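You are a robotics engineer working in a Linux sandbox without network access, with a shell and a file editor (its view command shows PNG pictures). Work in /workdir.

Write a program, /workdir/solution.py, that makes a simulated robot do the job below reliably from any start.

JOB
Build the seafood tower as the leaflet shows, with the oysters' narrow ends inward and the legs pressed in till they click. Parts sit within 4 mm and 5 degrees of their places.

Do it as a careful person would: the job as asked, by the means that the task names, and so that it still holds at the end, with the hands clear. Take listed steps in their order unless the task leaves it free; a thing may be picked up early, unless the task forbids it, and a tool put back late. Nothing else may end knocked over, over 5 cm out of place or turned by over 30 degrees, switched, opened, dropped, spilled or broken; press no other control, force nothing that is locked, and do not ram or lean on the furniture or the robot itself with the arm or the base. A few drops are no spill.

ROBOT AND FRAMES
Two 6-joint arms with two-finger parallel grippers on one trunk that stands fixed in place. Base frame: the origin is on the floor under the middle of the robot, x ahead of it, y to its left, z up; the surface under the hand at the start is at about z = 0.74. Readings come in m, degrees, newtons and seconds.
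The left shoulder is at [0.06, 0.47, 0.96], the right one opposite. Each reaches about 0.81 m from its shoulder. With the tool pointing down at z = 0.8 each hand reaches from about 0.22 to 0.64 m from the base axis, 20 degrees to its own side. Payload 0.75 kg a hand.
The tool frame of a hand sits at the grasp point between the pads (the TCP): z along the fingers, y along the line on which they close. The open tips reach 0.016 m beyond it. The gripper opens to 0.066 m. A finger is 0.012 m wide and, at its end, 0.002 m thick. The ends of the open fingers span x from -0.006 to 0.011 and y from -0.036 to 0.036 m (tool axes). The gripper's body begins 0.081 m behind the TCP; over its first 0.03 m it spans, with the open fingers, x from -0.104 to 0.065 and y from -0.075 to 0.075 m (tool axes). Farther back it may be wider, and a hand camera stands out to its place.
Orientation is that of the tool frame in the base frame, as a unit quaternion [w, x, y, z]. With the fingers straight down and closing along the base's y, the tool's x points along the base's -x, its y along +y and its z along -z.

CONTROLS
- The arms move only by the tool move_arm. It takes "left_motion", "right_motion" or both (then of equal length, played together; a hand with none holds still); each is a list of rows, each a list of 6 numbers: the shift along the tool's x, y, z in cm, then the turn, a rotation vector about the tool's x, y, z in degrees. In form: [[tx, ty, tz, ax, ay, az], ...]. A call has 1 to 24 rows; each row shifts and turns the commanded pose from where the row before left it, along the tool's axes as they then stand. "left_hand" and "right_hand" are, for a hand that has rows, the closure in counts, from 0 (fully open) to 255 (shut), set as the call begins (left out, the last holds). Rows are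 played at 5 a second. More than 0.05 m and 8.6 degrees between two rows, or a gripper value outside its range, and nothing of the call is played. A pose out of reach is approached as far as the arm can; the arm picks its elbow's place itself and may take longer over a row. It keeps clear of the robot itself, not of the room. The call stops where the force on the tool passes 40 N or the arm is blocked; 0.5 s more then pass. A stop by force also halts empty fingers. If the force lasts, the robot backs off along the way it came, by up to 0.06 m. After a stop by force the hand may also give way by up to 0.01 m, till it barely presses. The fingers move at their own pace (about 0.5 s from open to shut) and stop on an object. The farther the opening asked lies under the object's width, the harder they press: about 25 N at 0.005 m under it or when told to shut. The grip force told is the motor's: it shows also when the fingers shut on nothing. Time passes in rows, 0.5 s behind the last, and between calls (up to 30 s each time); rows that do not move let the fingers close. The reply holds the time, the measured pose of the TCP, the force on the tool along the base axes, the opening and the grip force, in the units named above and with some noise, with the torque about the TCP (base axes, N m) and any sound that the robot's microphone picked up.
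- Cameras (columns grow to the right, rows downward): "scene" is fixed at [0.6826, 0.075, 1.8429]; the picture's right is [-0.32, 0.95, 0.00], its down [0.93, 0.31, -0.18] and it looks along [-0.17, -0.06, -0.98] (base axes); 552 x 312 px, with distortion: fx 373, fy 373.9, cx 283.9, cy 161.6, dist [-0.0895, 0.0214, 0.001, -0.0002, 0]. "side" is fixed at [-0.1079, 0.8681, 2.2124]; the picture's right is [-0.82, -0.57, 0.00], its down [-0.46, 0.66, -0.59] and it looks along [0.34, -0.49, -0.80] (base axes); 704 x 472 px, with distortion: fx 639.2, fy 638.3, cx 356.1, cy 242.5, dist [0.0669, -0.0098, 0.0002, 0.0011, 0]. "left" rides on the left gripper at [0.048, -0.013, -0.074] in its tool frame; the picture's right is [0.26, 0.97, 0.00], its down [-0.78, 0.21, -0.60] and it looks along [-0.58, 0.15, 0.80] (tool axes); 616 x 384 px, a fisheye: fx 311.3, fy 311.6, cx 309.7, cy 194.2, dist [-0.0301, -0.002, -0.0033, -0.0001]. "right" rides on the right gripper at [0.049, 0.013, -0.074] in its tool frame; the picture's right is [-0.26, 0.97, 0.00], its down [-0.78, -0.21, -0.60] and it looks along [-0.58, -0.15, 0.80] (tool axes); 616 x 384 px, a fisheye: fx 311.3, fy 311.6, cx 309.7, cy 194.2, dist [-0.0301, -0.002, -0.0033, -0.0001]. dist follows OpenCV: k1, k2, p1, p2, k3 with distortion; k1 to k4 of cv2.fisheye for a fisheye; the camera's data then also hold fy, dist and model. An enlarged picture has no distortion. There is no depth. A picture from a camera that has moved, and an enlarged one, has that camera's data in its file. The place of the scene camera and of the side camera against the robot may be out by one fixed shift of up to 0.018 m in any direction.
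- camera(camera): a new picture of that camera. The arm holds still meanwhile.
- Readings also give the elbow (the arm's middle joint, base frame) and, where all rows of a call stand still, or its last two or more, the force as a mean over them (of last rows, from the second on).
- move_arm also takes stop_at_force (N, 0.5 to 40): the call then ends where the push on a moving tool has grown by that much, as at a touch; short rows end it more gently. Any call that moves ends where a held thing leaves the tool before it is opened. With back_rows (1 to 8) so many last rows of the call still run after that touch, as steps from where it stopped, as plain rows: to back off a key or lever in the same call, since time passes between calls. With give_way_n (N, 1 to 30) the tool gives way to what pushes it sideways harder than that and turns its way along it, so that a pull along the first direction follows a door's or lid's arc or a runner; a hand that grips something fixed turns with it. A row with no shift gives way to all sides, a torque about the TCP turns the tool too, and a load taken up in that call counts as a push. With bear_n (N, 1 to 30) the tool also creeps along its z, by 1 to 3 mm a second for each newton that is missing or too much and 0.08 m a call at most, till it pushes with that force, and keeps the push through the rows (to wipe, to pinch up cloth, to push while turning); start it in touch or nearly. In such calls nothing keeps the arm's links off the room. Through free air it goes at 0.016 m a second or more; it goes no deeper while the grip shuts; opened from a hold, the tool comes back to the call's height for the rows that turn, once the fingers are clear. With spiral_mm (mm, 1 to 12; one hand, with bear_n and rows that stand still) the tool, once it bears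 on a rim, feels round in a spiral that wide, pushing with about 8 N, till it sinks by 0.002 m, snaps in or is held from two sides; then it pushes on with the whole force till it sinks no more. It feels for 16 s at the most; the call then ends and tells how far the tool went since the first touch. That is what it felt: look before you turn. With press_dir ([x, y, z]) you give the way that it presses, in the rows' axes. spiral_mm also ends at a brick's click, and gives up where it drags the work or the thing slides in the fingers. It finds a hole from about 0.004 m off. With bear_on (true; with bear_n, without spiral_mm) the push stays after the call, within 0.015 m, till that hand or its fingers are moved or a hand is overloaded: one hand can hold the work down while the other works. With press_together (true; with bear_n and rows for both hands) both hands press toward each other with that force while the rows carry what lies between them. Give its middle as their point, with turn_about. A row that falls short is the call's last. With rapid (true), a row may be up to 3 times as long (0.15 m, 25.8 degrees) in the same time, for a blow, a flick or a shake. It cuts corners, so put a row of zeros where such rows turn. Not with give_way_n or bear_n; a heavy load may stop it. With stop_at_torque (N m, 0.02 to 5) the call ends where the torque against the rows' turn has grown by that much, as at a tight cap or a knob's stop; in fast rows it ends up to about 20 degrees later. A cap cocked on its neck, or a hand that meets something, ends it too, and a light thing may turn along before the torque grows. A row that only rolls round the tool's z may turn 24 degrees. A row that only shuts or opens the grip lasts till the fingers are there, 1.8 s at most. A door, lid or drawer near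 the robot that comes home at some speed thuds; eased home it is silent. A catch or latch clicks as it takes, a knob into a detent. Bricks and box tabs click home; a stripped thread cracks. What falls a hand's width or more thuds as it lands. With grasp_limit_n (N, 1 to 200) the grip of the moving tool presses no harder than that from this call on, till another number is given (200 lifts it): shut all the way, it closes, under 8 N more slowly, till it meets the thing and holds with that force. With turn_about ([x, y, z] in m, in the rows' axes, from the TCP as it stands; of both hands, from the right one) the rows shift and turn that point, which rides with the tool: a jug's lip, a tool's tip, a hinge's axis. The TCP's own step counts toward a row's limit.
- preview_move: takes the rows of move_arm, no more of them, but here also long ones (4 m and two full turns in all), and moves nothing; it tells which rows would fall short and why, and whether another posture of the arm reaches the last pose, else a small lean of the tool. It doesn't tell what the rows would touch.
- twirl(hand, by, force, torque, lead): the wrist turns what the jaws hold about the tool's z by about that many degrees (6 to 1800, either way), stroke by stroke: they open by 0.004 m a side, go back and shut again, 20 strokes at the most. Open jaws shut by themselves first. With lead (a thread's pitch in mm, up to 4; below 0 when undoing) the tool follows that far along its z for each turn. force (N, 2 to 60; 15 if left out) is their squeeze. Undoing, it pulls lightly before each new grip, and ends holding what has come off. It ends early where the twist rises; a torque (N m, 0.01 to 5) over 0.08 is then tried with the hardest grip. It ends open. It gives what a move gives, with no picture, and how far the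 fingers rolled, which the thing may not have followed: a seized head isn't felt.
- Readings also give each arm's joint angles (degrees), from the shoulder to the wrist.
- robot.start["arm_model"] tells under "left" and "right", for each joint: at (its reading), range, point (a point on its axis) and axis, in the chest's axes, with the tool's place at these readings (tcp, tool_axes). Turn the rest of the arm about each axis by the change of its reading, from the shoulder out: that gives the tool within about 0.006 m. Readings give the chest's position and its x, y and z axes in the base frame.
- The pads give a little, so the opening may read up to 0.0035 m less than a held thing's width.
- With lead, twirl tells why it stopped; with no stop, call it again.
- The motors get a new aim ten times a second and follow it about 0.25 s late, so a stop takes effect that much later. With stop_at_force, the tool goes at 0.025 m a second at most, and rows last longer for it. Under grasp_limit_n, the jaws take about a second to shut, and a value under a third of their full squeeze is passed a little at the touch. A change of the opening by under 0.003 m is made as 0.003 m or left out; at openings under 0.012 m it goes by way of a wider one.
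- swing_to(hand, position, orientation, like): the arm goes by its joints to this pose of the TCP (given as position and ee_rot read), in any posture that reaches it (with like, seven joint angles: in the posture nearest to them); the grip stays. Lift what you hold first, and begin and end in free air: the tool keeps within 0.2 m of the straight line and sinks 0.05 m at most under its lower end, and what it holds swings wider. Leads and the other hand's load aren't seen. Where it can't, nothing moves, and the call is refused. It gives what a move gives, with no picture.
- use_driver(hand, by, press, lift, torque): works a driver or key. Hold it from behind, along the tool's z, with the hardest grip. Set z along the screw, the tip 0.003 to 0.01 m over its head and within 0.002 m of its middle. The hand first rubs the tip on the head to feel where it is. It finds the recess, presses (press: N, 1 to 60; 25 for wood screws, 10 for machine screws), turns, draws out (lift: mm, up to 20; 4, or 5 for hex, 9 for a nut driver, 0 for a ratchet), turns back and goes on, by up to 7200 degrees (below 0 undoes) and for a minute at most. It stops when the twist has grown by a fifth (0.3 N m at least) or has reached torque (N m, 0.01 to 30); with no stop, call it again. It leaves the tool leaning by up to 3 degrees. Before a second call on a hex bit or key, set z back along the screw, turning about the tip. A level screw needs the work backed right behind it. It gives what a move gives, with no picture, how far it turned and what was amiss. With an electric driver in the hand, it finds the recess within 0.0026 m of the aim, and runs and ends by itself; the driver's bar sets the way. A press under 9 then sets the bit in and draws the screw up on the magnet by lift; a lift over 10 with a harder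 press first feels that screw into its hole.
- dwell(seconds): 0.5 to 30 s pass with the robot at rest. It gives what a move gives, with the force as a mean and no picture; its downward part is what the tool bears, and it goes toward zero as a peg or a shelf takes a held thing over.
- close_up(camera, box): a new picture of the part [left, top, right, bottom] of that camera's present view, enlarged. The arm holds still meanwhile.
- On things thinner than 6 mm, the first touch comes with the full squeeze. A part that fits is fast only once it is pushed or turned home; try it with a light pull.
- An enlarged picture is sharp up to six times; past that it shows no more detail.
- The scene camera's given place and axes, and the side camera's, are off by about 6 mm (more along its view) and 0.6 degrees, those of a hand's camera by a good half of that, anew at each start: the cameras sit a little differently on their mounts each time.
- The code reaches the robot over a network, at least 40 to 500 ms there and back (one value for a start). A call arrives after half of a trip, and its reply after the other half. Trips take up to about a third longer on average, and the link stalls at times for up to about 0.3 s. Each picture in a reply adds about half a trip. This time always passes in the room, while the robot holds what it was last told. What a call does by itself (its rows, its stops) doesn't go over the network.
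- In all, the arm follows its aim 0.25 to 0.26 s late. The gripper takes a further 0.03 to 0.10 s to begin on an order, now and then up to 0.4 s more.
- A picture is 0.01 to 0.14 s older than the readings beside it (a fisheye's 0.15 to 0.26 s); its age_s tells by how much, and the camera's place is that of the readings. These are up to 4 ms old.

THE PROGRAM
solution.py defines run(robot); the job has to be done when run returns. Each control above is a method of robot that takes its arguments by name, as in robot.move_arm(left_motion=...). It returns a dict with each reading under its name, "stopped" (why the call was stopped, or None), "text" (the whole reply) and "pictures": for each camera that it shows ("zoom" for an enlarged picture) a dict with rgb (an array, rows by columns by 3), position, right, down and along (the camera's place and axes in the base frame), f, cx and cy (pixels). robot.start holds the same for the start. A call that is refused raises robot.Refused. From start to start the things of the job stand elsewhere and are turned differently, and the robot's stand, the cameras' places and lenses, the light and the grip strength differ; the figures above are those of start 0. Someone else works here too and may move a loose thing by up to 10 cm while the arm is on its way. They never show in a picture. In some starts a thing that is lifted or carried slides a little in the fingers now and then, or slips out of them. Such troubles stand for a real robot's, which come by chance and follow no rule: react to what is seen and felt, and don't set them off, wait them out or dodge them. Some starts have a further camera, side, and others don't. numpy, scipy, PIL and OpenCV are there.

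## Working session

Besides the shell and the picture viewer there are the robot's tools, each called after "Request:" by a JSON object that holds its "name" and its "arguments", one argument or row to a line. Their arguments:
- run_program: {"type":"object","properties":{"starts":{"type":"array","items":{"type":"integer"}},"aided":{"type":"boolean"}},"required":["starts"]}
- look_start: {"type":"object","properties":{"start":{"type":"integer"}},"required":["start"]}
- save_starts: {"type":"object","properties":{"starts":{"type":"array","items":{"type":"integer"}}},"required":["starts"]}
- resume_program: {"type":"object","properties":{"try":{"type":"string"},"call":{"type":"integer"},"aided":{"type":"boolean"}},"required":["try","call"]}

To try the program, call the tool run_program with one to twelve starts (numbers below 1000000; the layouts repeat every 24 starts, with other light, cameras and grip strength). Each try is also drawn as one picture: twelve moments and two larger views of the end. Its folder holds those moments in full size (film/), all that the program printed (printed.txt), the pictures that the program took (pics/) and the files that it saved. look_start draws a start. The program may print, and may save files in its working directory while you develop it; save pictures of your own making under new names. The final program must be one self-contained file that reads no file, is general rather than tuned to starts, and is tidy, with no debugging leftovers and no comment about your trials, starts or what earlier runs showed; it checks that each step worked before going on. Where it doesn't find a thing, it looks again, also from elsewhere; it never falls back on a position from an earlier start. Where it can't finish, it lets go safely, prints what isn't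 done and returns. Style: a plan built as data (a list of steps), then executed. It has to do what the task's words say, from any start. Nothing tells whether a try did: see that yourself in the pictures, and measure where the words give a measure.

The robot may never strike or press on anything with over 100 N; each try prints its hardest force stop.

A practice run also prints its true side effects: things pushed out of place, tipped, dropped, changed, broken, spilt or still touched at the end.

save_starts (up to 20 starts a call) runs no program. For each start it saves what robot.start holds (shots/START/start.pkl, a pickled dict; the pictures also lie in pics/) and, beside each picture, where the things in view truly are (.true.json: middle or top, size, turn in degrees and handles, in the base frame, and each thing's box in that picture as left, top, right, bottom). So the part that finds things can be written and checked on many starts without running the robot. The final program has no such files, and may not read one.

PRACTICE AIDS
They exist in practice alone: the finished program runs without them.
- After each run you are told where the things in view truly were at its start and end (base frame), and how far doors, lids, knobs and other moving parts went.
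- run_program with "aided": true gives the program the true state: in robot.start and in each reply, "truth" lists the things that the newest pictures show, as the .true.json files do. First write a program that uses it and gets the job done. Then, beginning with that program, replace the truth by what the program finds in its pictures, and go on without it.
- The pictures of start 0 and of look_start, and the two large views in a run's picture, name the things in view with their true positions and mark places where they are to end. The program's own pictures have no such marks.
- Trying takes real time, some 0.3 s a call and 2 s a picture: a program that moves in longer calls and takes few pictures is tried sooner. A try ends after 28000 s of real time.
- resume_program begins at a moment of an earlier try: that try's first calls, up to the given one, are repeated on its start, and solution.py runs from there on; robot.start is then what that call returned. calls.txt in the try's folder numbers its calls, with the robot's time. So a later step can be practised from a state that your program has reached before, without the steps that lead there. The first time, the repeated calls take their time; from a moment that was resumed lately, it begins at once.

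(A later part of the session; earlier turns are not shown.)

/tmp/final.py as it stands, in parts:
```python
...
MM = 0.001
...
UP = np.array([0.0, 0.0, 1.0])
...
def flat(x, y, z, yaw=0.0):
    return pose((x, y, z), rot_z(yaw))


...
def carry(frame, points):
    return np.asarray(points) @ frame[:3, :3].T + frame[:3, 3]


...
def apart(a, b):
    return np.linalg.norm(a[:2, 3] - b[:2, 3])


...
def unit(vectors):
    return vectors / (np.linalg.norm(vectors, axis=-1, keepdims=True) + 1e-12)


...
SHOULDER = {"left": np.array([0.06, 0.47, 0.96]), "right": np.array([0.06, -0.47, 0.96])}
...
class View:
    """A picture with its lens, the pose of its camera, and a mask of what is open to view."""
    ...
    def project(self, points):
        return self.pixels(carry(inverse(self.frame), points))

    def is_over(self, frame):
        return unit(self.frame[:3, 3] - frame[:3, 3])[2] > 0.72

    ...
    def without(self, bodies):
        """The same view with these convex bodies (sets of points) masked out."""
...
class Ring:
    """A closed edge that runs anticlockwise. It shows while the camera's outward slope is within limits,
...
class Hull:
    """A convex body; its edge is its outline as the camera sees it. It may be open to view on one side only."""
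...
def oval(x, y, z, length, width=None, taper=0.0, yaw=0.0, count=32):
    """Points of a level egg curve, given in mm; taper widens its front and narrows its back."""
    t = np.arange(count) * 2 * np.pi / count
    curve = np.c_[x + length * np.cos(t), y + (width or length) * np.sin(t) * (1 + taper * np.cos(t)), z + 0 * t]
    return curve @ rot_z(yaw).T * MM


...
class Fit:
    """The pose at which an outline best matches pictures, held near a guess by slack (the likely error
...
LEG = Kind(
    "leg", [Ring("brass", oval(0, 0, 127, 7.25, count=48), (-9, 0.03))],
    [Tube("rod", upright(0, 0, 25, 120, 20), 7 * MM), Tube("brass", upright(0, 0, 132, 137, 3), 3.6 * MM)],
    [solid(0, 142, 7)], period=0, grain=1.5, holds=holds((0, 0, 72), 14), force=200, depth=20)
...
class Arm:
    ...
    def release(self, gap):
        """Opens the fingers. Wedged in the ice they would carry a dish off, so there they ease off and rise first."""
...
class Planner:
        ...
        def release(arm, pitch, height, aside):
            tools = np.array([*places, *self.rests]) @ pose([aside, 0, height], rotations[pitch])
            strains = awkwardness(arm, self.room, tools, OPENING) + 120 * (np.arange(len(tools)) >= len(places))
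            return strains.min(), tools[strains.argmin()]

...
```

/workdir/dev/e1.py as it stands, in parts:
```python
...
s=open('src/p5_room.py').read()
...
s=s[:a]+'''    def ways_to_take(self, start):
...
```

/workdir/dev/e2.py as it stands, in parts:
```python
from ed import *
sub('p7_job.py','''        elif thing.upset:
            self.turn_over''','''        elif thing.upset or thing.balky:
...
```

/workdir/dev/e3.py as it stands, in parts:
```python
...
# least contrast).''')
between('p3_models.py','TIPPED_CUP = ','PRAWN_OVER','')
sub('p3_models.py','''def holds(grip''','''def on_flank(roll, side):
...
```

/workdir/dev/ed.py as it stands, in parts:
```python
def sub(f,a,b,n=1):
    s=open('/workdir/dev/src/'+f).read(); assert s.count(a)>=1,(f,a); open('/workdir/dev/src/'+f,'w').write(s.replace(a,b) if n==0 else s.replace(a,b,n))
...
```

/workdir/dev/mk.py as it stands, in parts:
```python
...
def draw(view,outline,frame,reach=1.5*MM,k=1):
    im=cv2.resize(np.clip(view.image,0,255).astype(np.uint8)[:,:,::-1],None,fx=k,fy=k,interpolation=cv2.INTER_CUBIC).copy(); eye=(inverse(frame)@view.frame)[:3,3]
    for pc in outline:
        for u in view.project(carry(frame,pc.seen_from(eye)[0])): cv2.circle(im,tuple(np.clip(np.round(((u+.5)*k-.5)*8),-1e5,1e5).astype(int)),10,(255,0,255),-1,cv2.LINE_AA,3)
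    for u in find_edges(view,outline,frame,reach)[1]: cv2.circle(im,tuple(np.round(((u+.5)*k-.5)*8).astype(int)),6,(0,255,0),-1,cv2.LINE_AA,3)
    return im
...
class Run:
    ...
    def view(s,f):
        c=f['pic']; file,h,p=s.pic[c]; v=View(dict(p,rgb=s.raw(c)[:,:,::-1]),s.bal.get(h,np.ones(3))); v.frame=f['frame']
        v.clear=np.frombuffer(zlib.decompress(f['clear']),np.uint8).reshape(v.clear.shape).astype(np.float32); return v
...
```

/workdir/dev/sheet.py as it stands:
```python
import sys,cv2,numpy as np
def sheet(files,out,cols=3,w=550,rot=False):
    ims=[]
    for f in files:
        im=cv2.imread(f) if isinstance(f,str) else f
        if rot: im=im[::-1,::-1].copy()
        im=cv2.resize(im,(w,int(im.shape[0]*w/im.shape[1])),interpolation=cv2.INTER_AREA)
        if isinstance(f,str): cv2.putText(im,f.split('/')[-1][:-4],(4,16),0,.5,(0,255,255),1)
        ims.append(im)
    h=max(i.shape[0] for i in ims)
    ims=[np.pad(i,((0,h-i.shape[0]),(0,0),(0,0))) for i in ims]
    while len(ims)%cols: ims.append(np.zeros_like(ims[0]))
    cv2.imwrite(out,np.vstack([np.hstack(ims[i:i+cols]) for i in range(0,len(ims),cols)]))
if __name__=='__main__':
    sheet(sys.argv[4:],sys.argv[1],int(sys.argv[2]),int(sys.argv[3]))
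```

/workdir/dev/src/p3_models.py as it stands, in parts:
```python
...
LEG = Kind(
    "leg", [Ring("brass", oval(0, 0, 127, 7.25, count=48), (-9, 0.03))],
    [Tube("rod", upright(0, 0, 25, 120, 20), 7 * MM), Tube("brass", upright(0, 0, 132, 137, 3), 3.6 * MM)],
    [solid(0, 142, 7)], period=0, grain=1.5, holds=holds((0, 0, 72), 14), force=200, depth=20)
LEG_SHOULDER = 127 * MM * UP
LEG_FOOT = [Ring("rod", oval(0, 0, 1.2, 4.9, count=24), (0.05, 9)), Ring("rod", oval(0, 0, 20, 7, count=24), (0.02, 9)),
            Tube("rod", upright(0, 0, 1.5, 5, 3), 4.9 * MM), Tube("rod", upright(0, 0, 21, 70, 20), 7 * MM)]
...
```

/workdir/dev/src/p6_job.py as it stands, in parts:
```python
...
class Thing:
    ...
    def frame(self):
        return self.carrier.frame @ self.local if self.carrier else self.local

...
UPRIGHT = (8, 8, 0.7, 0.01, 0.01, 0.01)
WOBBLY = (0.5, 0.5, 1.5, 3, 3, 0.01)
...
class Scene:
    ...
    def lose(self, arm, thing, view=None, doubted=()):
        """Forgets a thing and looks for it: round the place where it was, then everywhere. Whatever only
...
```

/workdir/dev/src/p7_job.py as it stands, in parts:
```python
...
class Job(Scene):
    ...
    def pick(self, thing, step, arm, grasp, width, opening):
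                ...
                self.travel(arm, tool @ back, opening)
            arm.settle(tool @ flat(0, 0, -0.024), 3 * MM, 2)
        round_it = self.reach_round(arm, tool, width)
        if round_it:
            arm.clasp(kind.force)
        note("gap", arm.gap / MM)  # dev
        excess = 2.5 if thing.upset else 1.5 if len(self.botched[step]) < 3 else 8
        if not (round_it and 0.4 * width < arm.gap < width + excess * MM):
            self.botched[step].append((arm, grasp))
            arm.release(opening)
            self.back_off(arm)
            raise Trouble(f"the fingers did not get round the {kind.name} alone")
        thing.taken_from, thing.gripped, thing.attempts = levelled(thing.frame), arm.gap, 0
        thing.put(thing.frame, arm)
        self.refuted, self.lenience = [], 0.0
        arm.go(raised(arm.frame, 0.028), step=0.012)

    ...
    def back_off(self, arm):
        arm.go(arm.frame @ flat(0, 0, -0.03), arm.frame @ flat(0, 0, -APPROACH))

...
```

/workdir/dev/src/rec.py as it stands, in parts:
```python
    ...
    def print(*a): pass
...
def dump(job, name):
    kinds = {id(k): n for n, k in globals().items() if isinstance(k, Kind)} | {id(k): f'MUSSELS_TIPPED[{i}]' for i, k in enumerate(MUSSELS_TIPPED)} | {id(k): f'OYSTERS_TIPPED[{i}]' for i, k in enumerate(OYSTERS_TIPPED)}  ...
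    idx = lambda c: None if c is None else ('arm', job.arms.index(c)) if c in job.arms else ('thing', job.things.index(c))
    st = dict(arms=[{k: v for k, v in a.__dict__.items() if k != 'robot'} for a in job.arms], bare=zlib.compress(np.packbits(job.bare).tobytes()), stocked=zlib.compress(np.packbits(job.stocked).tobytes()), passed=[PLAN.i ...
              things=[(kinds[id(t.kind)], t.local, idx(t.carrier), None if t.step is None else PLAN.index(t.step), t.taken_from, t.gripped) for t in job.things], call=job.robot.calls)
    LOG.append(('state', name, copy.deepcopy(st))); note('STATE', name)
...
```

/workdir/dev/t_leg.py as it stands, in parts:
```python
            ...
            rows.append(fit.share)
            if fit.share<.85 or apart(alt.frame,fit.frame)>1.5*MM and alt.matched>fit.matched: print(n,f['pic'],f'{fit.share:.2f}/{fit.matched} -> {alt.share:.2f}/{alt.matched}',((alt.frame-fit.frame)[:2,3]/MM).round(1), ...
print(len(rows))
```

View /workdir/viz/a.png

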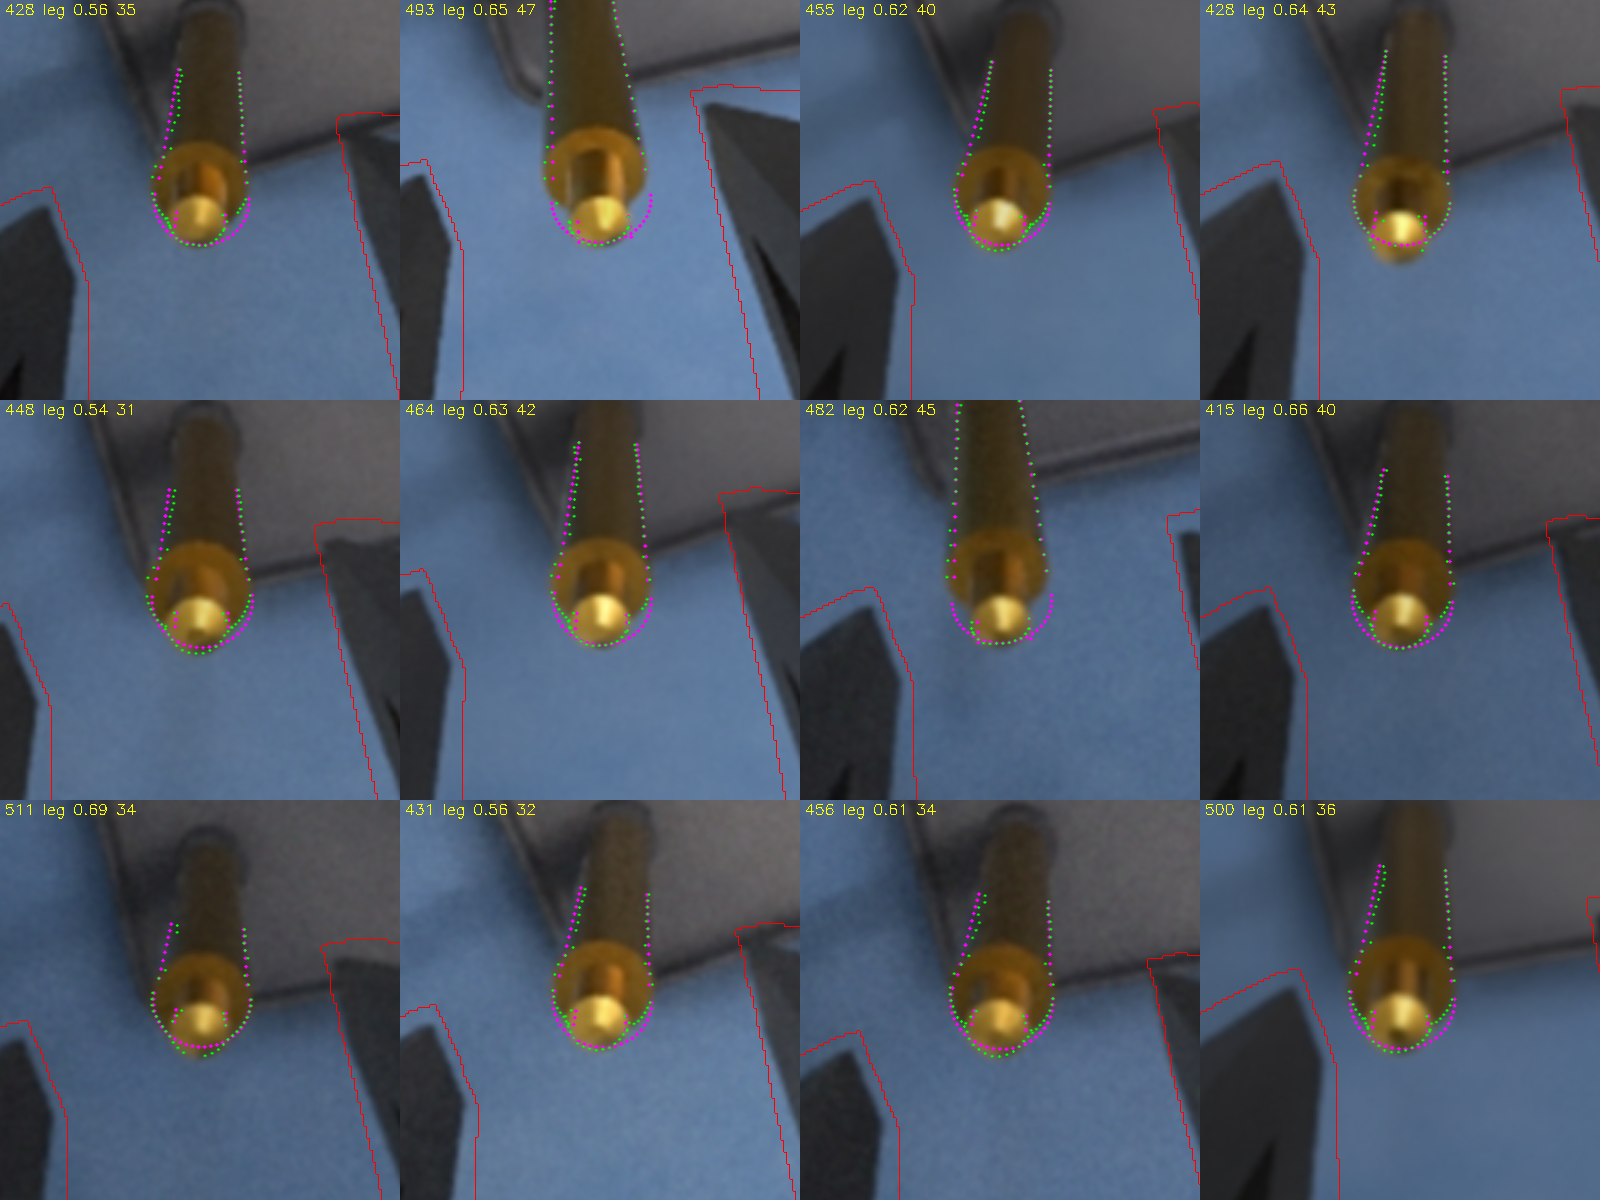

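```bash
cd /workdir/dev; export OMP_NUM_THREADS=1; cat > t_leg3.py <<'E'
from mk import *
import glob
S=[]
for d in sorted(glob.glob('/workdir/runs/04[2]_*')+glob.glob('/workdir/runs/038_*')+glob.glob('/workdir/runs/037_*')):
    n=d.split('/')[-1]
    try: R=Run(n)
    except Exception as e: continue
    notes=[l for l in open(R.dir+'/notes.txt')]
    for f in R.fits:
        if f['kind']=='leg' and ((f['slack']==UPRIGHT and abs(f['reach']-.012)<1e-6) or f['slack']==WOBBLY) and not(n.endswith('167') and f['pic']>520):
            v=R.view(f).without(f['hidden']); u=v.project(carry(f['out'],[0,0,.1])).astype(int)
            nxt=[l for l in notes if ' held ' in l and f['pic']<int(l.split()[0])<f['pic']+14][:1]
            held=[float(x) for x in nxt[0].split('[')[1].split(']')[0].split()] if nxt and f['slack']==UPRIGHT else None
            v.image=v.image.astype(np.uint8); v.clear=v.clear.astype(np.uint8)
            S.append((n,f['pic'],v.__dict__,f['guess'],f['slack'],f['reach'],f['out'],f['share'],held))
pickle.dump(S,open('/tmp/legs.pkl','wb')); print(len(S))
E
python t_leg3.py; cat > t_leg4.py <<'E'
from mk import *
S=pickle.load(open('/tmp/legs.pkl','rb'))
def V(d):
    v=View.__new__(View); v.__dict__.update(d); v.image=v.image.astype(np.float32); v.clear=v.clear.astype(np.float32); return v
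def model(z1,r2,z2,r0=7.25): return [Hull("brass",np.vstack([oval(0,0,127,r0,count=48),oval(0,0,z1,3.6,count=24),oval(0,0,z2,r2,count=12)]))]+LEG.outline[1:]
if __name__=='__main__':
  for name,out in [('old',LEG.outline)]+[(p,model(*p)) for p in ((137,1.5,142),(138,1.5,142),(139,1.5,142),(137,0.5,141),(138,2,141),(139,2,143),(140,1.5,144))]:
    a=[];b=[];c=[]
    for n,pic,d,guess,slack,reach,o,share,held in S:
        fit=Fit([V(d)],out,guess,slack,reach)
        (c if slack==WOBBLY else a if share<.8 else b).append((fit.share,fit.matched,apart(fit.frame@flat(0,0,.127),o@flat(0,0,.127))/MM))
    print(name,*[f'| n{len(x)} share {np.mean(x,0)[0]:.2f} min {np.min(x,0)[0]:.2f} m {np.mean(x,0)[1]:.0f} moved {np.mean(x,0)[2]:.2f} max {np.max(x,0)[2]:.1f}' for x in (a,b,c)])
E
timeout 550 python t_leg4.py
```

```text
Traceback (most recent call last):
  File "/workdir/dev/t_leg3.py", line 13, in <module>
    held=[float(x) for x in nxt[0].split('[')[1].split(']')[0].split()] if nxt and f['slack']==UPRIGHT else None
                            ~~~~~~~~~~~~~~~~~^^^
IndexError: list index out of range
Traceback (most recent call last):
  File "/workdir/dev/t_leg4.py", line 9, in <module>
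    for n,pic,d,guess,slack,reach,o,share,held in S:
        ^^^^^^^^^^^^^^^^^^^^^^^^^^^^^^^^^^^^^^
ValueError: not enough values to unpack (expected 9, got 7)
```

```bash
cd /workdir/dev; export OMP_NUM_THREADS=1; sed -i "s/if ' held ' in l and/if ' held [' in l and/" t_leg3.py; python t_leg3.py; timeout 500 python t_leg4.py
```

```text
219
old | n16 share 0.63 min 0.48 m 38 moved 0.09 max 0.5 | n93 share 0.99 min 0.79 m 34 moved 0.01 max 0.0 | n110 share 0.69 min 0.39 m 44 moved 0.12 max 4.2
(137, 1.5, 142) | n16 share 0.71 min 0.59 m 57 moved 2.27 max 5.2 | n93 share 0.99 min 0.81 m 48 moved 0.12 max 0.5 | n110 share 0.63 min 0.30 m 52 moved 1.03 max 4.3
(138, 1.5, 142) | n16 share 0.73 min 0.66 m 59 moved 2.27 max 5.2 | n93 share 0.99 min 0.81 m 48 moved 0.12 max 0.5 | n110 share 0.64 min 0.33 m 53 moved 1.04 max 4.3
(139, 1.5, 142) | n16 share 0.78 min 0.63 m 63 moved 2.27 max 5.2 | n93 share 0.99 min 0.81 m 48 moved 0.12 max 0.5 | n110 share 0.67 min 0.35 m 55 moved 1.05 max 4.3
(137, 0.5, 141) | n16 share 0.71 min 0.54 m 57 moved 2.28 max 5.3 | n93 share 0.99 min 0.81 m 48 moved 0.12 max 0.5 | n110 share 0.62 min 0.32 m 52 moved 1.05 max 4.4
(138, 2, 141) | n16 share 0.73 min 0.67 m 59 moved 2.26 max 5.2 | n93 share 0.99 min 0.81 m 48 moved 0.12 max 0.5 | n110 share 0.63 min 0.32 m 52 moved 1.05 max 4.3
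(139, 2, 143) | n16 share 0.80 min 0.63 m 64 moved 2.27 max 5.2 | n93 share 0.99 min 0.81 m 48 moved 0.12 max 0.5 | n110 share 0.68 min 0.40 m 57 moved 1.06 max 4.3
(140, 1.5, 144) | n16 share 0.81 min 0.64 m 65 moved 2.27 max 5.2 | n93 share 1.00 min 0.92 m 48 moved 0.12 max 0.5 | n110 share 0.69 min 0.39 m 58 moved 1.08 max 4.4
```

```bash
cd /workdir/dev; export OMP_NUM_THREADS=1; cat > t_leg5.py <<'E'
from t_leg4 import *
for p in ((140,1.5,143),(141,2,144),(140,2.5,143),(141,1.5,145),(142,2,145)):
    out=model(*p); a=[Fit([V(d)],out,guess,slack,reach).share for n,pic,d,guess,slack,reach,o,share,held in S if share<.8 and slack==UPRIGHT]; print(p,np.mean(a).round(3))
out=model(140,1.5,144); ims=[]
for n,pic,d,guess,slack,reach,o,share,held in S:
    if share<.8 and slack==UPRIGHT:
        v=V(d); fit=Fit([v],out,guess,slack,reach); r=unit(o[:3,3]-SHOULDER['right'])*[1,1,0]
        print(n,pic,f'{share:.2f}->{fit.share:.2f}', 'moved outward %.1f'%((fit.frame-o)[:3,3]@unit(r)/MM),((fit.frame-o)[:2,3]/MM).round(1),held)
def tile(v,fit,k=3,crop=160):
    im=draw(v,out,fit.frame,k=k); u=(v.project(carry(fit.frame,[0,0,.12]))*k).astype(int); im=np.pad(im,((crop,crop),(crop,crop),(0,0))); u=np.clip(u,0,[616*k,384*k]); im=im[u[1]:u[1]+2*crop,u[0]:u[0]+2*crop].copy()
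    cv2.putText(im,f'{fit.share:.2f}',(4,14),0,.5,(0,255,255),1); return im
A=[s for s in S if s[7]<.8 and s[4]==UPRIGHT][::3][:5]
B=[(apart(Fit([V(s[2])],out,s[3],s[4],s[5]).frame@flat(0,0,.127),s[6]@flat(0,0,.127)),s) for s in S if s[4]==WOBBLY]; B.sort(key=lambda b:-b[0])
for n,pic,d,guess,slack,reach,o,share,held in A+[b[1] for b in B[:5]+B[50:55]]:
    v=V(d); ims.append(tile(v,Fit([v],out,guess,slack,reach)))
cv2.imwrite('/workdir/viz/a.png',np.vstack([np.hstack(ims[i:i+5]) for i in range(0,15,5)]))
E
timeout 500 python t_leg5.py
```

```text
(140, 1.5, 143) 0.813
(141, 2, 144) 0.802
(140, 2.5, 143) 0.804
(141, 1.5, 145) 0.802
(142, 2, 145) 0.786
037_start109 428 0.56->0.82 moved outward -2.5 [-2.5  0.6] [-4.33, 1.14, -0.01]
037_start118 431 0.56->0.82 moved outward -2.1 [-2.   0.8] [-0.55, 0.55, -0.67]
037_start119 493 0.65->0.78 moved outward -5.2 [-5.2  0.4] [-5.2, -0.65, -0.0]
037_start120 456 0.61->0.85 moved outward -1.2 [-1.2  0.5] [-0.8, -0.25, -0.63]
038_start133 455 0.62->0.79 moved outward -1.9 [-1.8  0.7] [-2.29, 1.79, 0.22]
038_start134 415 0.66->0.81 moved outward -2.2 [-2.2  0.7] [2.49, 2.27, -0.02]
038_start137 500 0.61->0.82 moved outward -2.3 [-2.2  0.6] [-0.79, -0.23, -0.6]
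042_start144 511 0.69->0.87 moved outward -0.3 [-0.3  0.1] [0.45, 0.32, -0.28]
042_start145 385 0.76->0.94 moved outward -0.4 [-0.3  0.2] [1.06, 0.43, -0.58]
042_start157 428 0.64->0.84 moved outward -0.3 [-0.3  0.1] [1.22, 0.03, -0.41]
042_start165 448 0.54->0.85 moved outward -1.9 [-1.9  0.1] None
042_start165 454 0.67->0.84 moved outward -0.5 [-0.5  0.2] [1.25, 0.31, -0.41]
042_start166 464 0.63->0.82 moved outward -2.8 [-2.8  0.7] [-1.24, 1.19, -0.46]
042_start167 482 0.62->0.78 moved outward -5.1 [-5.1  0.7] None
042_start167 498 0.50->0.70 moved outward -4.4 [-4.4  0.4] None
042_start167 504 0.49->0.64 moved outward -2.4 [-2.4  0.9] None
```

View /workdir/viz/a.png

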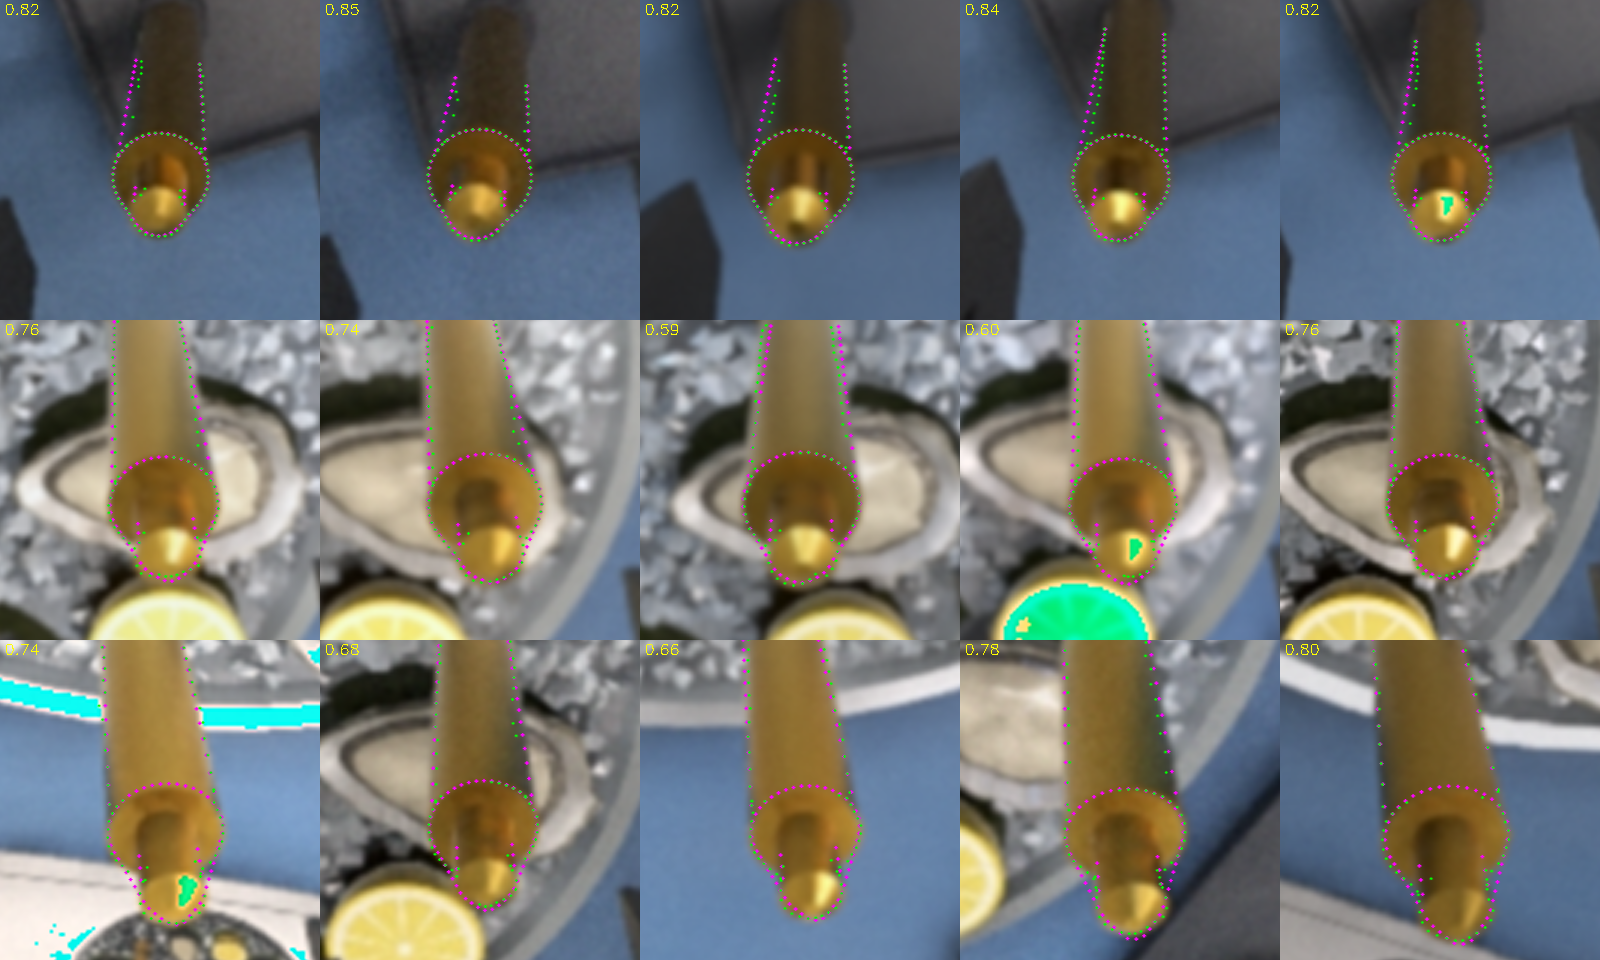

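```bash
cd /workdir/dev; export OMP_NUM_THREADS=1; python - <<'E'
from ed import *
sub('p3_models.py','''    "leg", [Ring("brass", oval(0, 0, 127, 7.25, count=48), (-9, 0.03))],''','''    "leg", [Ring("brass", oval(0, 0, 127, 7.25, count=48))],''')
sub('p3_models.py','''LEG_SHOULDER = 127 * MM * UP
''','''# Seen aslant, a leg's pin hides part of its shoulder, so the two are fitted as one body.
LEG.outline[0] = Hull("brass", np.vstack([LEG.face[0].points, oval(0, 0, 140, 3.6), oval(0, 0, 143, 1.5)]))
LEG_SHOULDER = 127 * MM * UP
''')
sub('p7_job.py','''            self.botched[step].append((arm, grasp))
            arm.release(opening)
            self.back_off(arm)
''','''            self.botched[step].append((arm, grasp))
            empty = arm.gap < 0.4 * width
            arm.release(opening)
            self.back_off(arm)
            if empty and kind is LEG:
                self.refuted.append((kind, thing.frame))
                self.lose(arm, thing)
''')
E
cat > t_leg6.py <<'E'
from mk import *
import glob
a=[]
for d in sorted(glob.glob('/workdir/runs/04[2]_*')+glob.glob('/workdir/runs/038_*')):
    n=d.split('/')[-1]; R=Run(n)
    for f in R.fits:
        if f['kind']=='leg' and f['slack']==UPRIGHT and abs(f['reach']-.003)<1e-6 and f['share']>.25:
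            v=R.view(f).without(f['hidden']); fit=Fit([v],LEG.outline,f['guess'],UPRIGHT,f['reach'])
            if v.is_over(f['guess']) and fit.shown>.75:
                a.append((f['share'],fit.share))
                if (f['share']>=.7)!=(fit.share>=.7) or .6<fit.share<.76: print(n,f['pic'],(f['out'][:2,3]*1000).round(),f'{f["share"]:.2f}->{fit.share:.2f}',fit.matched)
a=np.array(a); print(len(a),a[a[:,0]>=.7].mean(0),a[a[:,0]<.7].mean(0))
E
timeout 500 python t_leg6.py
```

```text
038_start129 40 [ 445. -511.] 0.68->0.76 59
038_start130 52 [ 445. -471.] 0.61->0.62 45
038_start133 455 [ 642. -537.] 0.62->0.79 65
038_start134 415 [ 586. -479.] 0.67->0.82 64
038_start137 40 [ 545. -492.] 0.61->0.73 64
038_start137 40 [ 545. -492.] 0.61->0.73 64
038_start137 500 [ 621. -502.] 0.57->0.82 64
038_start139 40 [ 459. -484.] 0.68->0.77 72
042_start144 60 [ 598. -508.] 0.70->0.85 80
042_start144 60 [ 599. -510.] 0.68->0.83 78
042_start144 60 [ 599. -510.] 0.67->0.83 78
042_start144 60 [ 599. -510.] 0.68->0.83 78
042_start144 62 [ 449. -487.] 0.72->0.74 67
042_start144 62 [ 523. -496.] 0.62->0.80 75
042_start144 62 [ 528. -497.] 0.62->0.79 74
042_start144 511 [ 597. -508.] 0.69->0.87 61
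042_start149 31 [ 481. -494.] 0.69->0.82 77
042_start149 52 [ 482. -492.] 0.72->0.74 70
042_start157 428 [ 626. -538.] 0.67->0.84 74
042_start165 40 [ 538. -475.] 0.62->0.74 65
042_start165 40 [ 538. -475.] 0.62->0.74 65
042_start165 448 [ 613. -477.] 0.68->0.86 64
042_start165 448 [ 613. -477.] 0.68->0.86 64
042_start165 448 [ 615. -477.] 0.60->0.86 64
042_start165 448 [ 615. -477.] 0.56->0.86 64
042_start165 450 [ 612. -477.] 0.70->0.83 78
042_start165 450 [ 616. -478.] 0.66->0.84 79
042_start165 450 [ 616. -478.] 0.63->0.85 80
042_start165 454 [ 612. -477.] 0.67->0.85 63
042_start166 464 [ 637. -508.] 0.64->0.82 69
042_start167 482 [ 683. -476.] 0.62->0.79 74
042_start167 494 [ 660. -475.] 0.57->0.70 66
042_start167 494 [ 666. -477.] 0.49->0.71 67
042_start167 498 [ 661. -475.] 0.56->0.70 66
042_start167 500 [ 661. -476.] 0.60->0.73 69
042_start167 500 [ 666. -477.] 0.56->0.74 70
042_start167 500 [ 661. -476.] 0.60->0.72 68
042_start167 708 [ 692. -429.] 0.57->0.70 49
042_start167 708 [ 692. -429.] 0.57->0.70 49
042_start167 708 [ 692. -429.] 0.57->0.70 49
042_start167 708 [ 691. -430.] 0.51->0.70 49
042_start167 738 [ 529. -423.] 0.57->0.64 47
042_start167 738 [ 529. -423.] 0.57->0.64 47
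042_start167 738 [ 529. -423.] 0.57->0.64 47
042_start167 758 [ 524. -223.] 0.71->0.50 24
042_start167 760 [ 519. -220.] 0.75->0.50 24
042_start167 772 [ 518. -218.] 0.84->0.54 26
042_start167 782 [ 517. -218.] 0.81->0.54 26
042_start167 795 [ 517. -217.] 0.77->0.54 26
042_start167 807 [ 518. -216.] 0.77->0.52 25
042_start167 818 [ 518. -216.] 0.74->0.50 24
042_start167 829 [ 518. -217.] 0.81->0.56 27
375 [0.91 0.93] [0.4 0.4]
```

```bash
cd /workdir/dev; export OMP_NUM_THREADS=1; python final.py /tmp/final.py; grep -v '# dev$' src/p1_core.py; grep -v '# dev$' src/p4_arm.py
```

```text
unused arg flattened eye
unused arg flattened height
unused arg seen_from eye
unused global PRAWN_OVER
unused global PRAWNS_ARCHED
unused global OYSTER_OVER
unused global MUSSEL_OVER
unused global MUSSEL_LEANING
undefined []
2078 lines; >120: 29 max 132
"""Builds the seafood tower of the leaflet with two soft-jointed arms and their hand cameras."""
import copy
from functools import cache, cached_property

import cv2
import numpy as np
from scipy.interpolate import CubicSpline
from scipy.optimize import least_squares
from scipy.spatial.transform import Rotation

MM = 0.001
DEG = np.pi / 180
UP = np.array([0.0, 0.0, 1.0])


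class Trouble(Exception):
    """A step went wrong in a way that looking again may mend."""


class Missing(Trouble):
    """A part was looked for all over the table in vain."""


class Cramped(Trouble):
    """A move came too near the robot's own body."""


# ---------------------------------------------------------------- geometry

def spin(vector):
    return cv2.Rodrigues(np.asarray(vector, float))[0]


def turn_of(rotation):
    return Rotation.from_matrix(rotation).as_rotvec()


def rot_x(angle):
    return spin([angle, 0, 0])


def rot_y(angle):
    return spin([0, angle, 0])


def rot_z(angle):
    return spin([0, 0, angle])


def pose(position=(0, 0, 0), rotation=np.eye(3)):
    matrix = np.eye(4)
    matrix[:3, :3], matrix[:3, 3] = rotation, position
    return matrix


def flat(x, y, z, yaw=0.0):
    return pose((x, y, z), rot_z(yaw))


def inverse(frame):
    return pose(-frame[:3, :3].T @ frame[:3, 3], frame[:3, :3].T)


def carry(frame, points):
    return np.asarray(points) @ frame[:3, :3].T + frame[:3, 3]


def shifted(frame, shift):
    return pose(frame[:3, 3] + shift, frame[:3, :3])


def raised(frame, height):
    return shifted(frame, height * UP)


def yaw_of(frame):
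    return np.arctan2(frame[1, 0] - frame[0, 1], frame[0, 0] + frame[1, 1])


def tilt_of(frame):
    return np.arccos(np.clip(frame[2, 2], -1, 1))


def turn_between(a, b):
    return np.arccos(np.clip(((a[..., :3, :3] * b[..., :3, :3]).sum((-1, -2)) - 1) / 2, -1, 1))


def levelled(frame):
    return flat(*frame[:3, 3], yaw_of(frame))


def apart(a, b):
    return np.linalg.norm(a[:2, 3] - b[:2, 3])


def wrap(angle, period=2 * np.pi):
    return (angle + period / 2) % period - period / 2


def unit(vectors):
    return vectors / (np.linalg.norm(vectors, axis=-1, keepdims=True) + 1e-12)


def downward(heading, pitch=0.0, roll=0.0):
    """Fingers down, then tipped by pitch toward the heading and by roll across it."""
    return rot_z(heading) @ rot_x(roll) @ rot_y(-pitch) @ np.diag([-1.0, 1.0, -1.0])


# ---------------------------------------------------------------- kinematics

UPPER_ARM, FOREARM, HAND_LENGTH = np.hypot(0.3, 0.06), 0.3, 0.1997
ELBOW_OFFSET = np.arctan2(0.06, 0.3)
SHOULDER = {"left": np.array([0.06, 0.47, 0.96]), "right": np.array([0.06, -0.47, 0.96])}
SIDE = {"left": 1, "right": -1}
JOINT_LOW = np.array([-170, -100, 24, -170, 10, -170]) * DEG
JOINT_HIGH = np.array([170, 70, 152, 170, 124, 170]) * DEG
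LONGEST_REACH = 0.599


def forward(hand, joints):
    """Tool pose for joint angles (both arms counted in the right arm's senses)."""
    waist = rot_z(joints[0])
    elbow = SHOULDER[hand] + waist @ rot_y(joints[1] + ELBOW_OFFSET)[:, 2] * UPPER_ARM
    forearm = waist @ rot_y(joints[1] + joints[2])
    tool = forearm @ rot_z(joints[3]) @ rot_y(joints[4]) @ rot_z(joints[5])
    return pose(elbow + forearm[:, 2] * FOREARM + tool[:, 2] * HAND_LENGTH, tool)


def wrist_of(tools):
    return tools[..., :3, 3] - tools[..., :3, 2] * HAND_LENGTH


def joints_for(hand, tools):
    """Joint angles for one or many tool poses; beyond reach the elbow comes out straight."""
    wrist = wrist_of(tools) - SHOULDER[hand]
    cosine = ((wrist ** 2).sum(-1) - UPPER_ARM ** 2 - FOREARM ** 2) / (2 * UPPER_ARM * FOREARM)
    bend = np.arccos(np.clip(cosine, -1, 1))
    waist = np.arctan2(wrist[..., 1], wrist[..., 0])
    lean = (np.arctan2(np.hypot(wrist[..., 0], wrist[..., 1]), wrist[..., 2])
            - np.arctan2(FOREARM * np.sin(bend), UPPER_ARM + FOREARM * np.cos(bend)))
    cw, sw, cf, sf = np.cos(waist), np.sin(waist), np.cos(lean + bend), np.sin(lean + bend)
    back = np.stack([np.stack([cw * cf, sw * cf, -sf], -1), np.stack([-sw, cw, 0 * cw], -1),
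                     np.stack([cw * sf, sw * sf, cf], -1)], -2)
    m = back @ tools[..., :3, :3]
    return np.stack([waist, lean - ELBOW_OFFSET, bend + ELBOW_OFFSET, np.arctan2(m[..., 1, 2], m[..., 0, 2]),
                     np.arccos(np.clip(m[..., 2, 2], -1, 1)), np.arctan2(m[..., 2, 1], -m[..., 2, 0])], -1)


def bearing(hand, point):
    return np.arctan2(point[1] - SHOULDER[hand][1], point[0] - SHOULDER[hand][0])


def eased(count):
    """Parts of a way after each step, for so many steps at full speed and a gentle start and end."""
    speeds = np.minimum(np.minimum(np.arange(count + 2) + 1, np.arange(count + 2)[::-1] + 1), 3)
    return np.cumsum(speeds) / speeds.sum()


def glide(start, end, step):
    """Poses from start to end; the wrist goes straight and the turn is about the vertical."""
    change = end[:3, :3] @ start[:3, :3].T
    swing = yaw_of(change)
    tip = turn_of(rot_z(-swing) @ change)
    length = max(np.linalg.norm(end[:3, 3] - start[:3, 3]), np.linalg.norm(wrist_of(end) - wrist_of(start)))
    length += abs(swing) * HAND_LENGTH * np.hypot(*start[:2, 2])
    poses = []
    for share in eased(int(np.hypot(length / step, np.hypot(swing, np.linalg.norm(tip)) / (7 * DEG))) + 1):
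        rotation = rot_z(swing * share) @ spin(tip * share) @ start[:3, :3]
        wrist = wrist_of(start) * (1 - share) + wrist_of(end) * share
        poses.append(pose(wrist + rotation[:, 2] * HAND_LENGTH, rotation))
    return poses


# ---------------------------------------------------------------- arms

OPENING = 0.066
TOUCH = 5
GIVE_PER_TORQUE = np.array([0.25, 0.25, 0.25, 0.5, 0.5, 0.5]) * DEG
FINGER = np.array([(-3.5, -0.5, 17), (9.5, -0.5, 17), (-3.5, 2.5, 17), (9.5, 2.5, 17),
                   (-24, -0.5, -52), (30, -0.5, -52), (-24, 25, -52), (30, 25, -52)]) * MM


def friction_lags(angles):
    """How far friction keeps each joint's reading off its command, while it turns down and while it turns up.
    The shoulder's grows with the weight that it bears."""
    lever = UPPER_ARM * np.sin(angles[1] + ELBOW_OFFSET) + 0.6 * FOREARM * np.sin(angles[1] + angles[2])
    return np.array([[0.23, 3.9 * lever - 0.25, 0.35, 0.15, 0.2, 0.27],
                     [-0.23, 1.3 * lever - 0.85, -0.35, -0.15, -0.1, -0.27]]) * DEG


def fingers(gap, corners=FINGER):
    return [(corners + [0, gap / 2, 0]) * [1, side, 1] for side in (1, -1)]


def finger_outline(gap):
    edges = [((3.9, 0, 15.8), (-0.4, 0, 15.8), (0, 0, 1), 6), ((-2.1, 0, 13.8), (-8, 0, -24.2), (-1, 0, 0), 14),
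             ((9.1, 0.8, 13.7), (15.65, 10.25, -14.2), (0.7, 0.7, 0), 14)]
    return [Line("dark", *(np.array([start, end]) * MM + [0, gap / 2, 0]) * [1, side, 1],
                 np.multiply(out, [1, side, 1]), count) for start, end, out, count in edges for side in (1, -1)]


class Arm:
    """One arm, moved in true poses: it undoes the errors of its readings and its joints' friction."""

    def __init__(self, robot, hand):
        self.robot, self.hand = robot, hand
        self.offsets, self.shift = np.zeros(6), np.zeros(3)
        self.sounds = ""
        self.hear(robot.start)
        self.command = self.angles - friction_lags(self.angles).mean(0)
        raw = View(robot.start["pictures"][hand], np.ones(3))
        self.mount = self.told_mount = inverse(self.reading) @ raw.frame
        self.balance = white_balance(raw.image, self.finger_gains(raw))
        self.parked = False

    def finger_gains(self, view):
        """Gains that make the fingers in a view as grey as they are."""
        pixels = view.image[self.without_fingers(view).clear == 0]
        pixels = pixels[pixels.min(1) > 12]
        colour = pixels[pixels.sum(1) < np.percentile(pixels.sum(1), 70)].mean(0)
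        return colour.mean() / colour

    def without_fingers(self, view):
        return view.without([carry(self.frame, finger) for finger in fingers(self.gap)])

    def hear(self, reply):
        w, x, y, z = reply[f"{self.hand}_ee_rot"]
        self.reading = pose(reply[f"{self.hand}_position"], Rotation.from_quat([x, y, z, w]).as_matrix())
        self.gap, self.force = reply[f"{self.hand}_finger_gap"], np.array(reply[f"{self.hand}_force"])
        self.sounds += str(reply.get("heard", ""))

    @property
    def angles(self):
        return joints_for(self.hand, self.reading)

    @property
    def frame(self):
        return self.tool_at(self.angles)

    def tool_at(self, angles):
        return shifted(forward(self.hand, angles + self.offsets), self.shift)

    def joints(self, tools):
        tools = np.array(tools)
        tools[..., :3, 3] -= self.shift
        return joints_for(self.hand, tools) - self.offsets

    def reaches(self, tools):
        joints = self.joints(tools)
        return ((joints > JOINT_LOW) & (joints < JOINT_HIGH)).all(-1)

    def within_reach(self, tool):
        """The pose, drawn level toward the shoulder if it lies too far out."""
        wrist = wrist_of(tool) - self.shift - SHOULDER[self.hand]
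        excess = np.hypot(*wrist[:2]) - np.sqrt(max(LONGEST_REACH ** 2 - wrist[2] ** 2, 0.01))
        return shifted(tool, -max(excess, 0) * unit(wrist * [1, 1, 0]))

    def within_limits(self, tool):
        """The pose, also tipped as far as the joints need."""
        return self.tool_at(np.clip(self.joints(self.within_reach(tool)), JOINT_LOW + DEG, JOINT_HIGH - DEG))

    def route(self, *tools, start=None, step=0.04):
        """Poses from where the hand is through the given ones: straight, or by the joints if the wrist can't."""
        poses = [self.frame if start is None else start]
        for tool in tools:
            way = glide(poses[-1], tool, step)
            joints = self.joints(poses[-1:] + way)
            wrist = joints[1:-1, 3:]
            if (wrist < JOINT_LOW[3:]).any() or (wrist > JOINT_HIGH[3:]).any() or np.abs(np.diff(joints, axis=0)).max() > 2:
                change = joints[-1] - joints[0]
                count = int(np.hypot(np.linalg.norm(change[:3]) * 0.5 / step, np.linalg.norm(change[3:]) / (7 * DEG))) + 1
                way = [self.tool_at(joints[0] + share * change) for share in eased(count)]
            poses += way
        return poses[1:]

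    def slopes(self, angles):
        """How the grasp point moves with each joint."""
        tips = [self.tool_at(angles + 1e-5 * axis)[:3, 3] for axis in np.eye(7, 6)]
        return (np.array(tips[:6]) - tips[6]).T / 1e-5

    def send(self, rows, gap=None, **options):
        """Plays rows. Tells whether the robot's own body was in the way."""
        if gap is not None:
            options[f"{self.hand}_hand"] = int(np.clip(round(255 * (1 - gap / OPENING)), 0, 255))
        reply = self.robot.move_arm(**{f"{self.hand}_motion": np.array(rows, float).tolist()}, **options)
        self.hear(reply)
        self.parked = False
        if reply["stopped"]:
            self.command = self.angles
            raise Trouble(f"the {self.hand} arm {reply['stopped']}")
        return "meet the robot's body" in reply["text"]

    def rows_to(self, command):
        step = inverse(forward(self.hand, self.command)) @ forward(self.hand, command)
        parts = int(max(np.linalg.norm(step[:3, 3]) / 0.049, np.linalg.norm(turn_of(step[:3, :3])) / 0.148)) + 1
        turn, self.command = turn_of(step[:3, :3]) / parts, command
        return [np.r_[spin(-turn * i) @ step[:3, 3] / parts * 100, turn / DEG] for i in range(parts)]

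    def follow(self, aims, trust=1.0, push=0.0):
        """Goes through joint angles. Each joint's command leads by its friction, and by its share of a push
        straight down. Without a push the lead is taken back at the end, or the arm would creep on.
        Trust is the part of the miss at the end that is made up for in the next move, unless it bears on something."""
        now, rows = self.angles, []
        load = GIVE_PER_TORQUE * (self.slopes(now).T @ (-push * UP))
        for aim in aims:
            down, up = friction_lags(aim)
            neutral = aim + load - (down + up) / 2
            rows += self.rows_to(neutral - (up - down) / 2 * np.tanh((aim - now) / (0.015 * DEG)))
            now = aim
        rows += [np.zeros(6)] if push else [np.zeros(6)] * 3 + self.rows_to(neutral)
        if any(self.send(chunk) for chunk in np.array_split(rows, (len(rows) + 23) // 24)):
            self.command = self.angles - friction_lags(self.angles).mean(0)
            if np.linalg.norm((self.frame - self.tool_at(now))[:3, 3]) > 4 * MM:
                raise Cramped(f"the {self.hand} arm would meet the robot's body")
        elif self.force[2] < TOUCH:
            self.command = self.command + trust * (self.angles - now)

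    def go(self, *tools, step=0.04, trust=1.0):
        self.follow(self.joints(self.route(*map(self.within_reach, tools), step=step)), trust)

    def creep(self, tool):
        """A short step. Every move lands a little off by chance, so only half of its miss is trusted."""
        self.go(tool, trust=0.5)
        return self.frame[:3, 3] - tool[:3, 3]

    def settle(self, tool, within, tries, weights=(1, 1, 1)):
        """Creeps to a pose till the readings agree with it or the hand bears on something."""
        for _ in range(tries):
            miss = np.linalg.norm(self.creep(tool) * weights)
            if not within < miss < 12 * MM or self.force[2] > TOUCH:
                return

    def grip(self, gap, force=200):
        self.send(np.zeros((1, 6)), gap, grasp_limit_n=force)

    def release(self, gap):
        """Opens the fingers. Wedged in the ice they would carry a dish off, so there they ease off and rise first."""
        for _ in range(4):
            self.grip(gap)
            if self.gap > min(gap, OPENING) - 2 * MM:
                return
            self.grip(self.gap - 3 * MM, 5)
            self.go(raised(self.frame, 4 * MM), trust=0)

    def clasp(self, force=200):
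        """Shuts the fingers and waits till they stand still."""
        self.grip(0, force)
        for _ in range(3):
            before = self.gap
            self.send(np.zeros((1, 6)))
            if before - self.gap < 0.6 * MM:
                break

    def look(self):
        """A picture of the hand's camera, at its true place and without the fingers."""
        reply = self.robot.camera(camera=self.hand)
        self.sounds += str(reply.get("heard", ""))
        view = View(reply["pictures"][self.hand], self.balance)
        self.reading = view.frame @ inverse(self.told_mount)
        view.frame = self.frame @ self.mount
        return self.without_fingers(view)

    def find_fingers(self, views):
        """Learns where the camera sits on the hand, from pictures of the open fingers."""
        views = [view.seen_at(self.told_mount) for view in views]
        for view in views:
            view.clear = np.ones_like(view.clear)
        fit = Fit(views, finger_outline(self.gap), np.eye(4), (4, 4, 4, 0.05, 0.05, 0.05), 9 * MM)
        if fit.good(0.35):
            self.mount = inverse(fit.frame) @ self.told_mount
        return fit.good(0.35)

    def calibrate(self, sightings, target):
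        """Learns the readings' errors from (reading, pose of the target in the camera's frame) pairs."""
        marks = oval(0, 0, 20, 100, count=4)
        likely = np.r_[np.array([2, 0.7, 0.7, 4, 4, 4]) * DEG, np.array([20, 20, 6]) * MM, [0.3 * DEG] * 3]
        joints = [joints_for(self.hand, reading) for reading, _ in sightings]

        def misses(x):
            mount = pose(rotation=spin(x[9:])) @ self.mount
            gaps = [carry(shifted(forward(self.hand, angles + x[:6]), x[6:9]) @ mount @ seen, marks) - carry(target, marks)
                    for angles, (_, seen) in zip(joints, sightings)]
            return np.r_[np.ravel(gaps) / (0.7 * MM), x / likely]

        result = least_squares(misses, np.zeros(12), x_scale=likely)
        self.offsets, self.shift = result.x[:6], result.x[6:9]
        return pose(rotation=spin(result.x[9:])) @ self.mount
```

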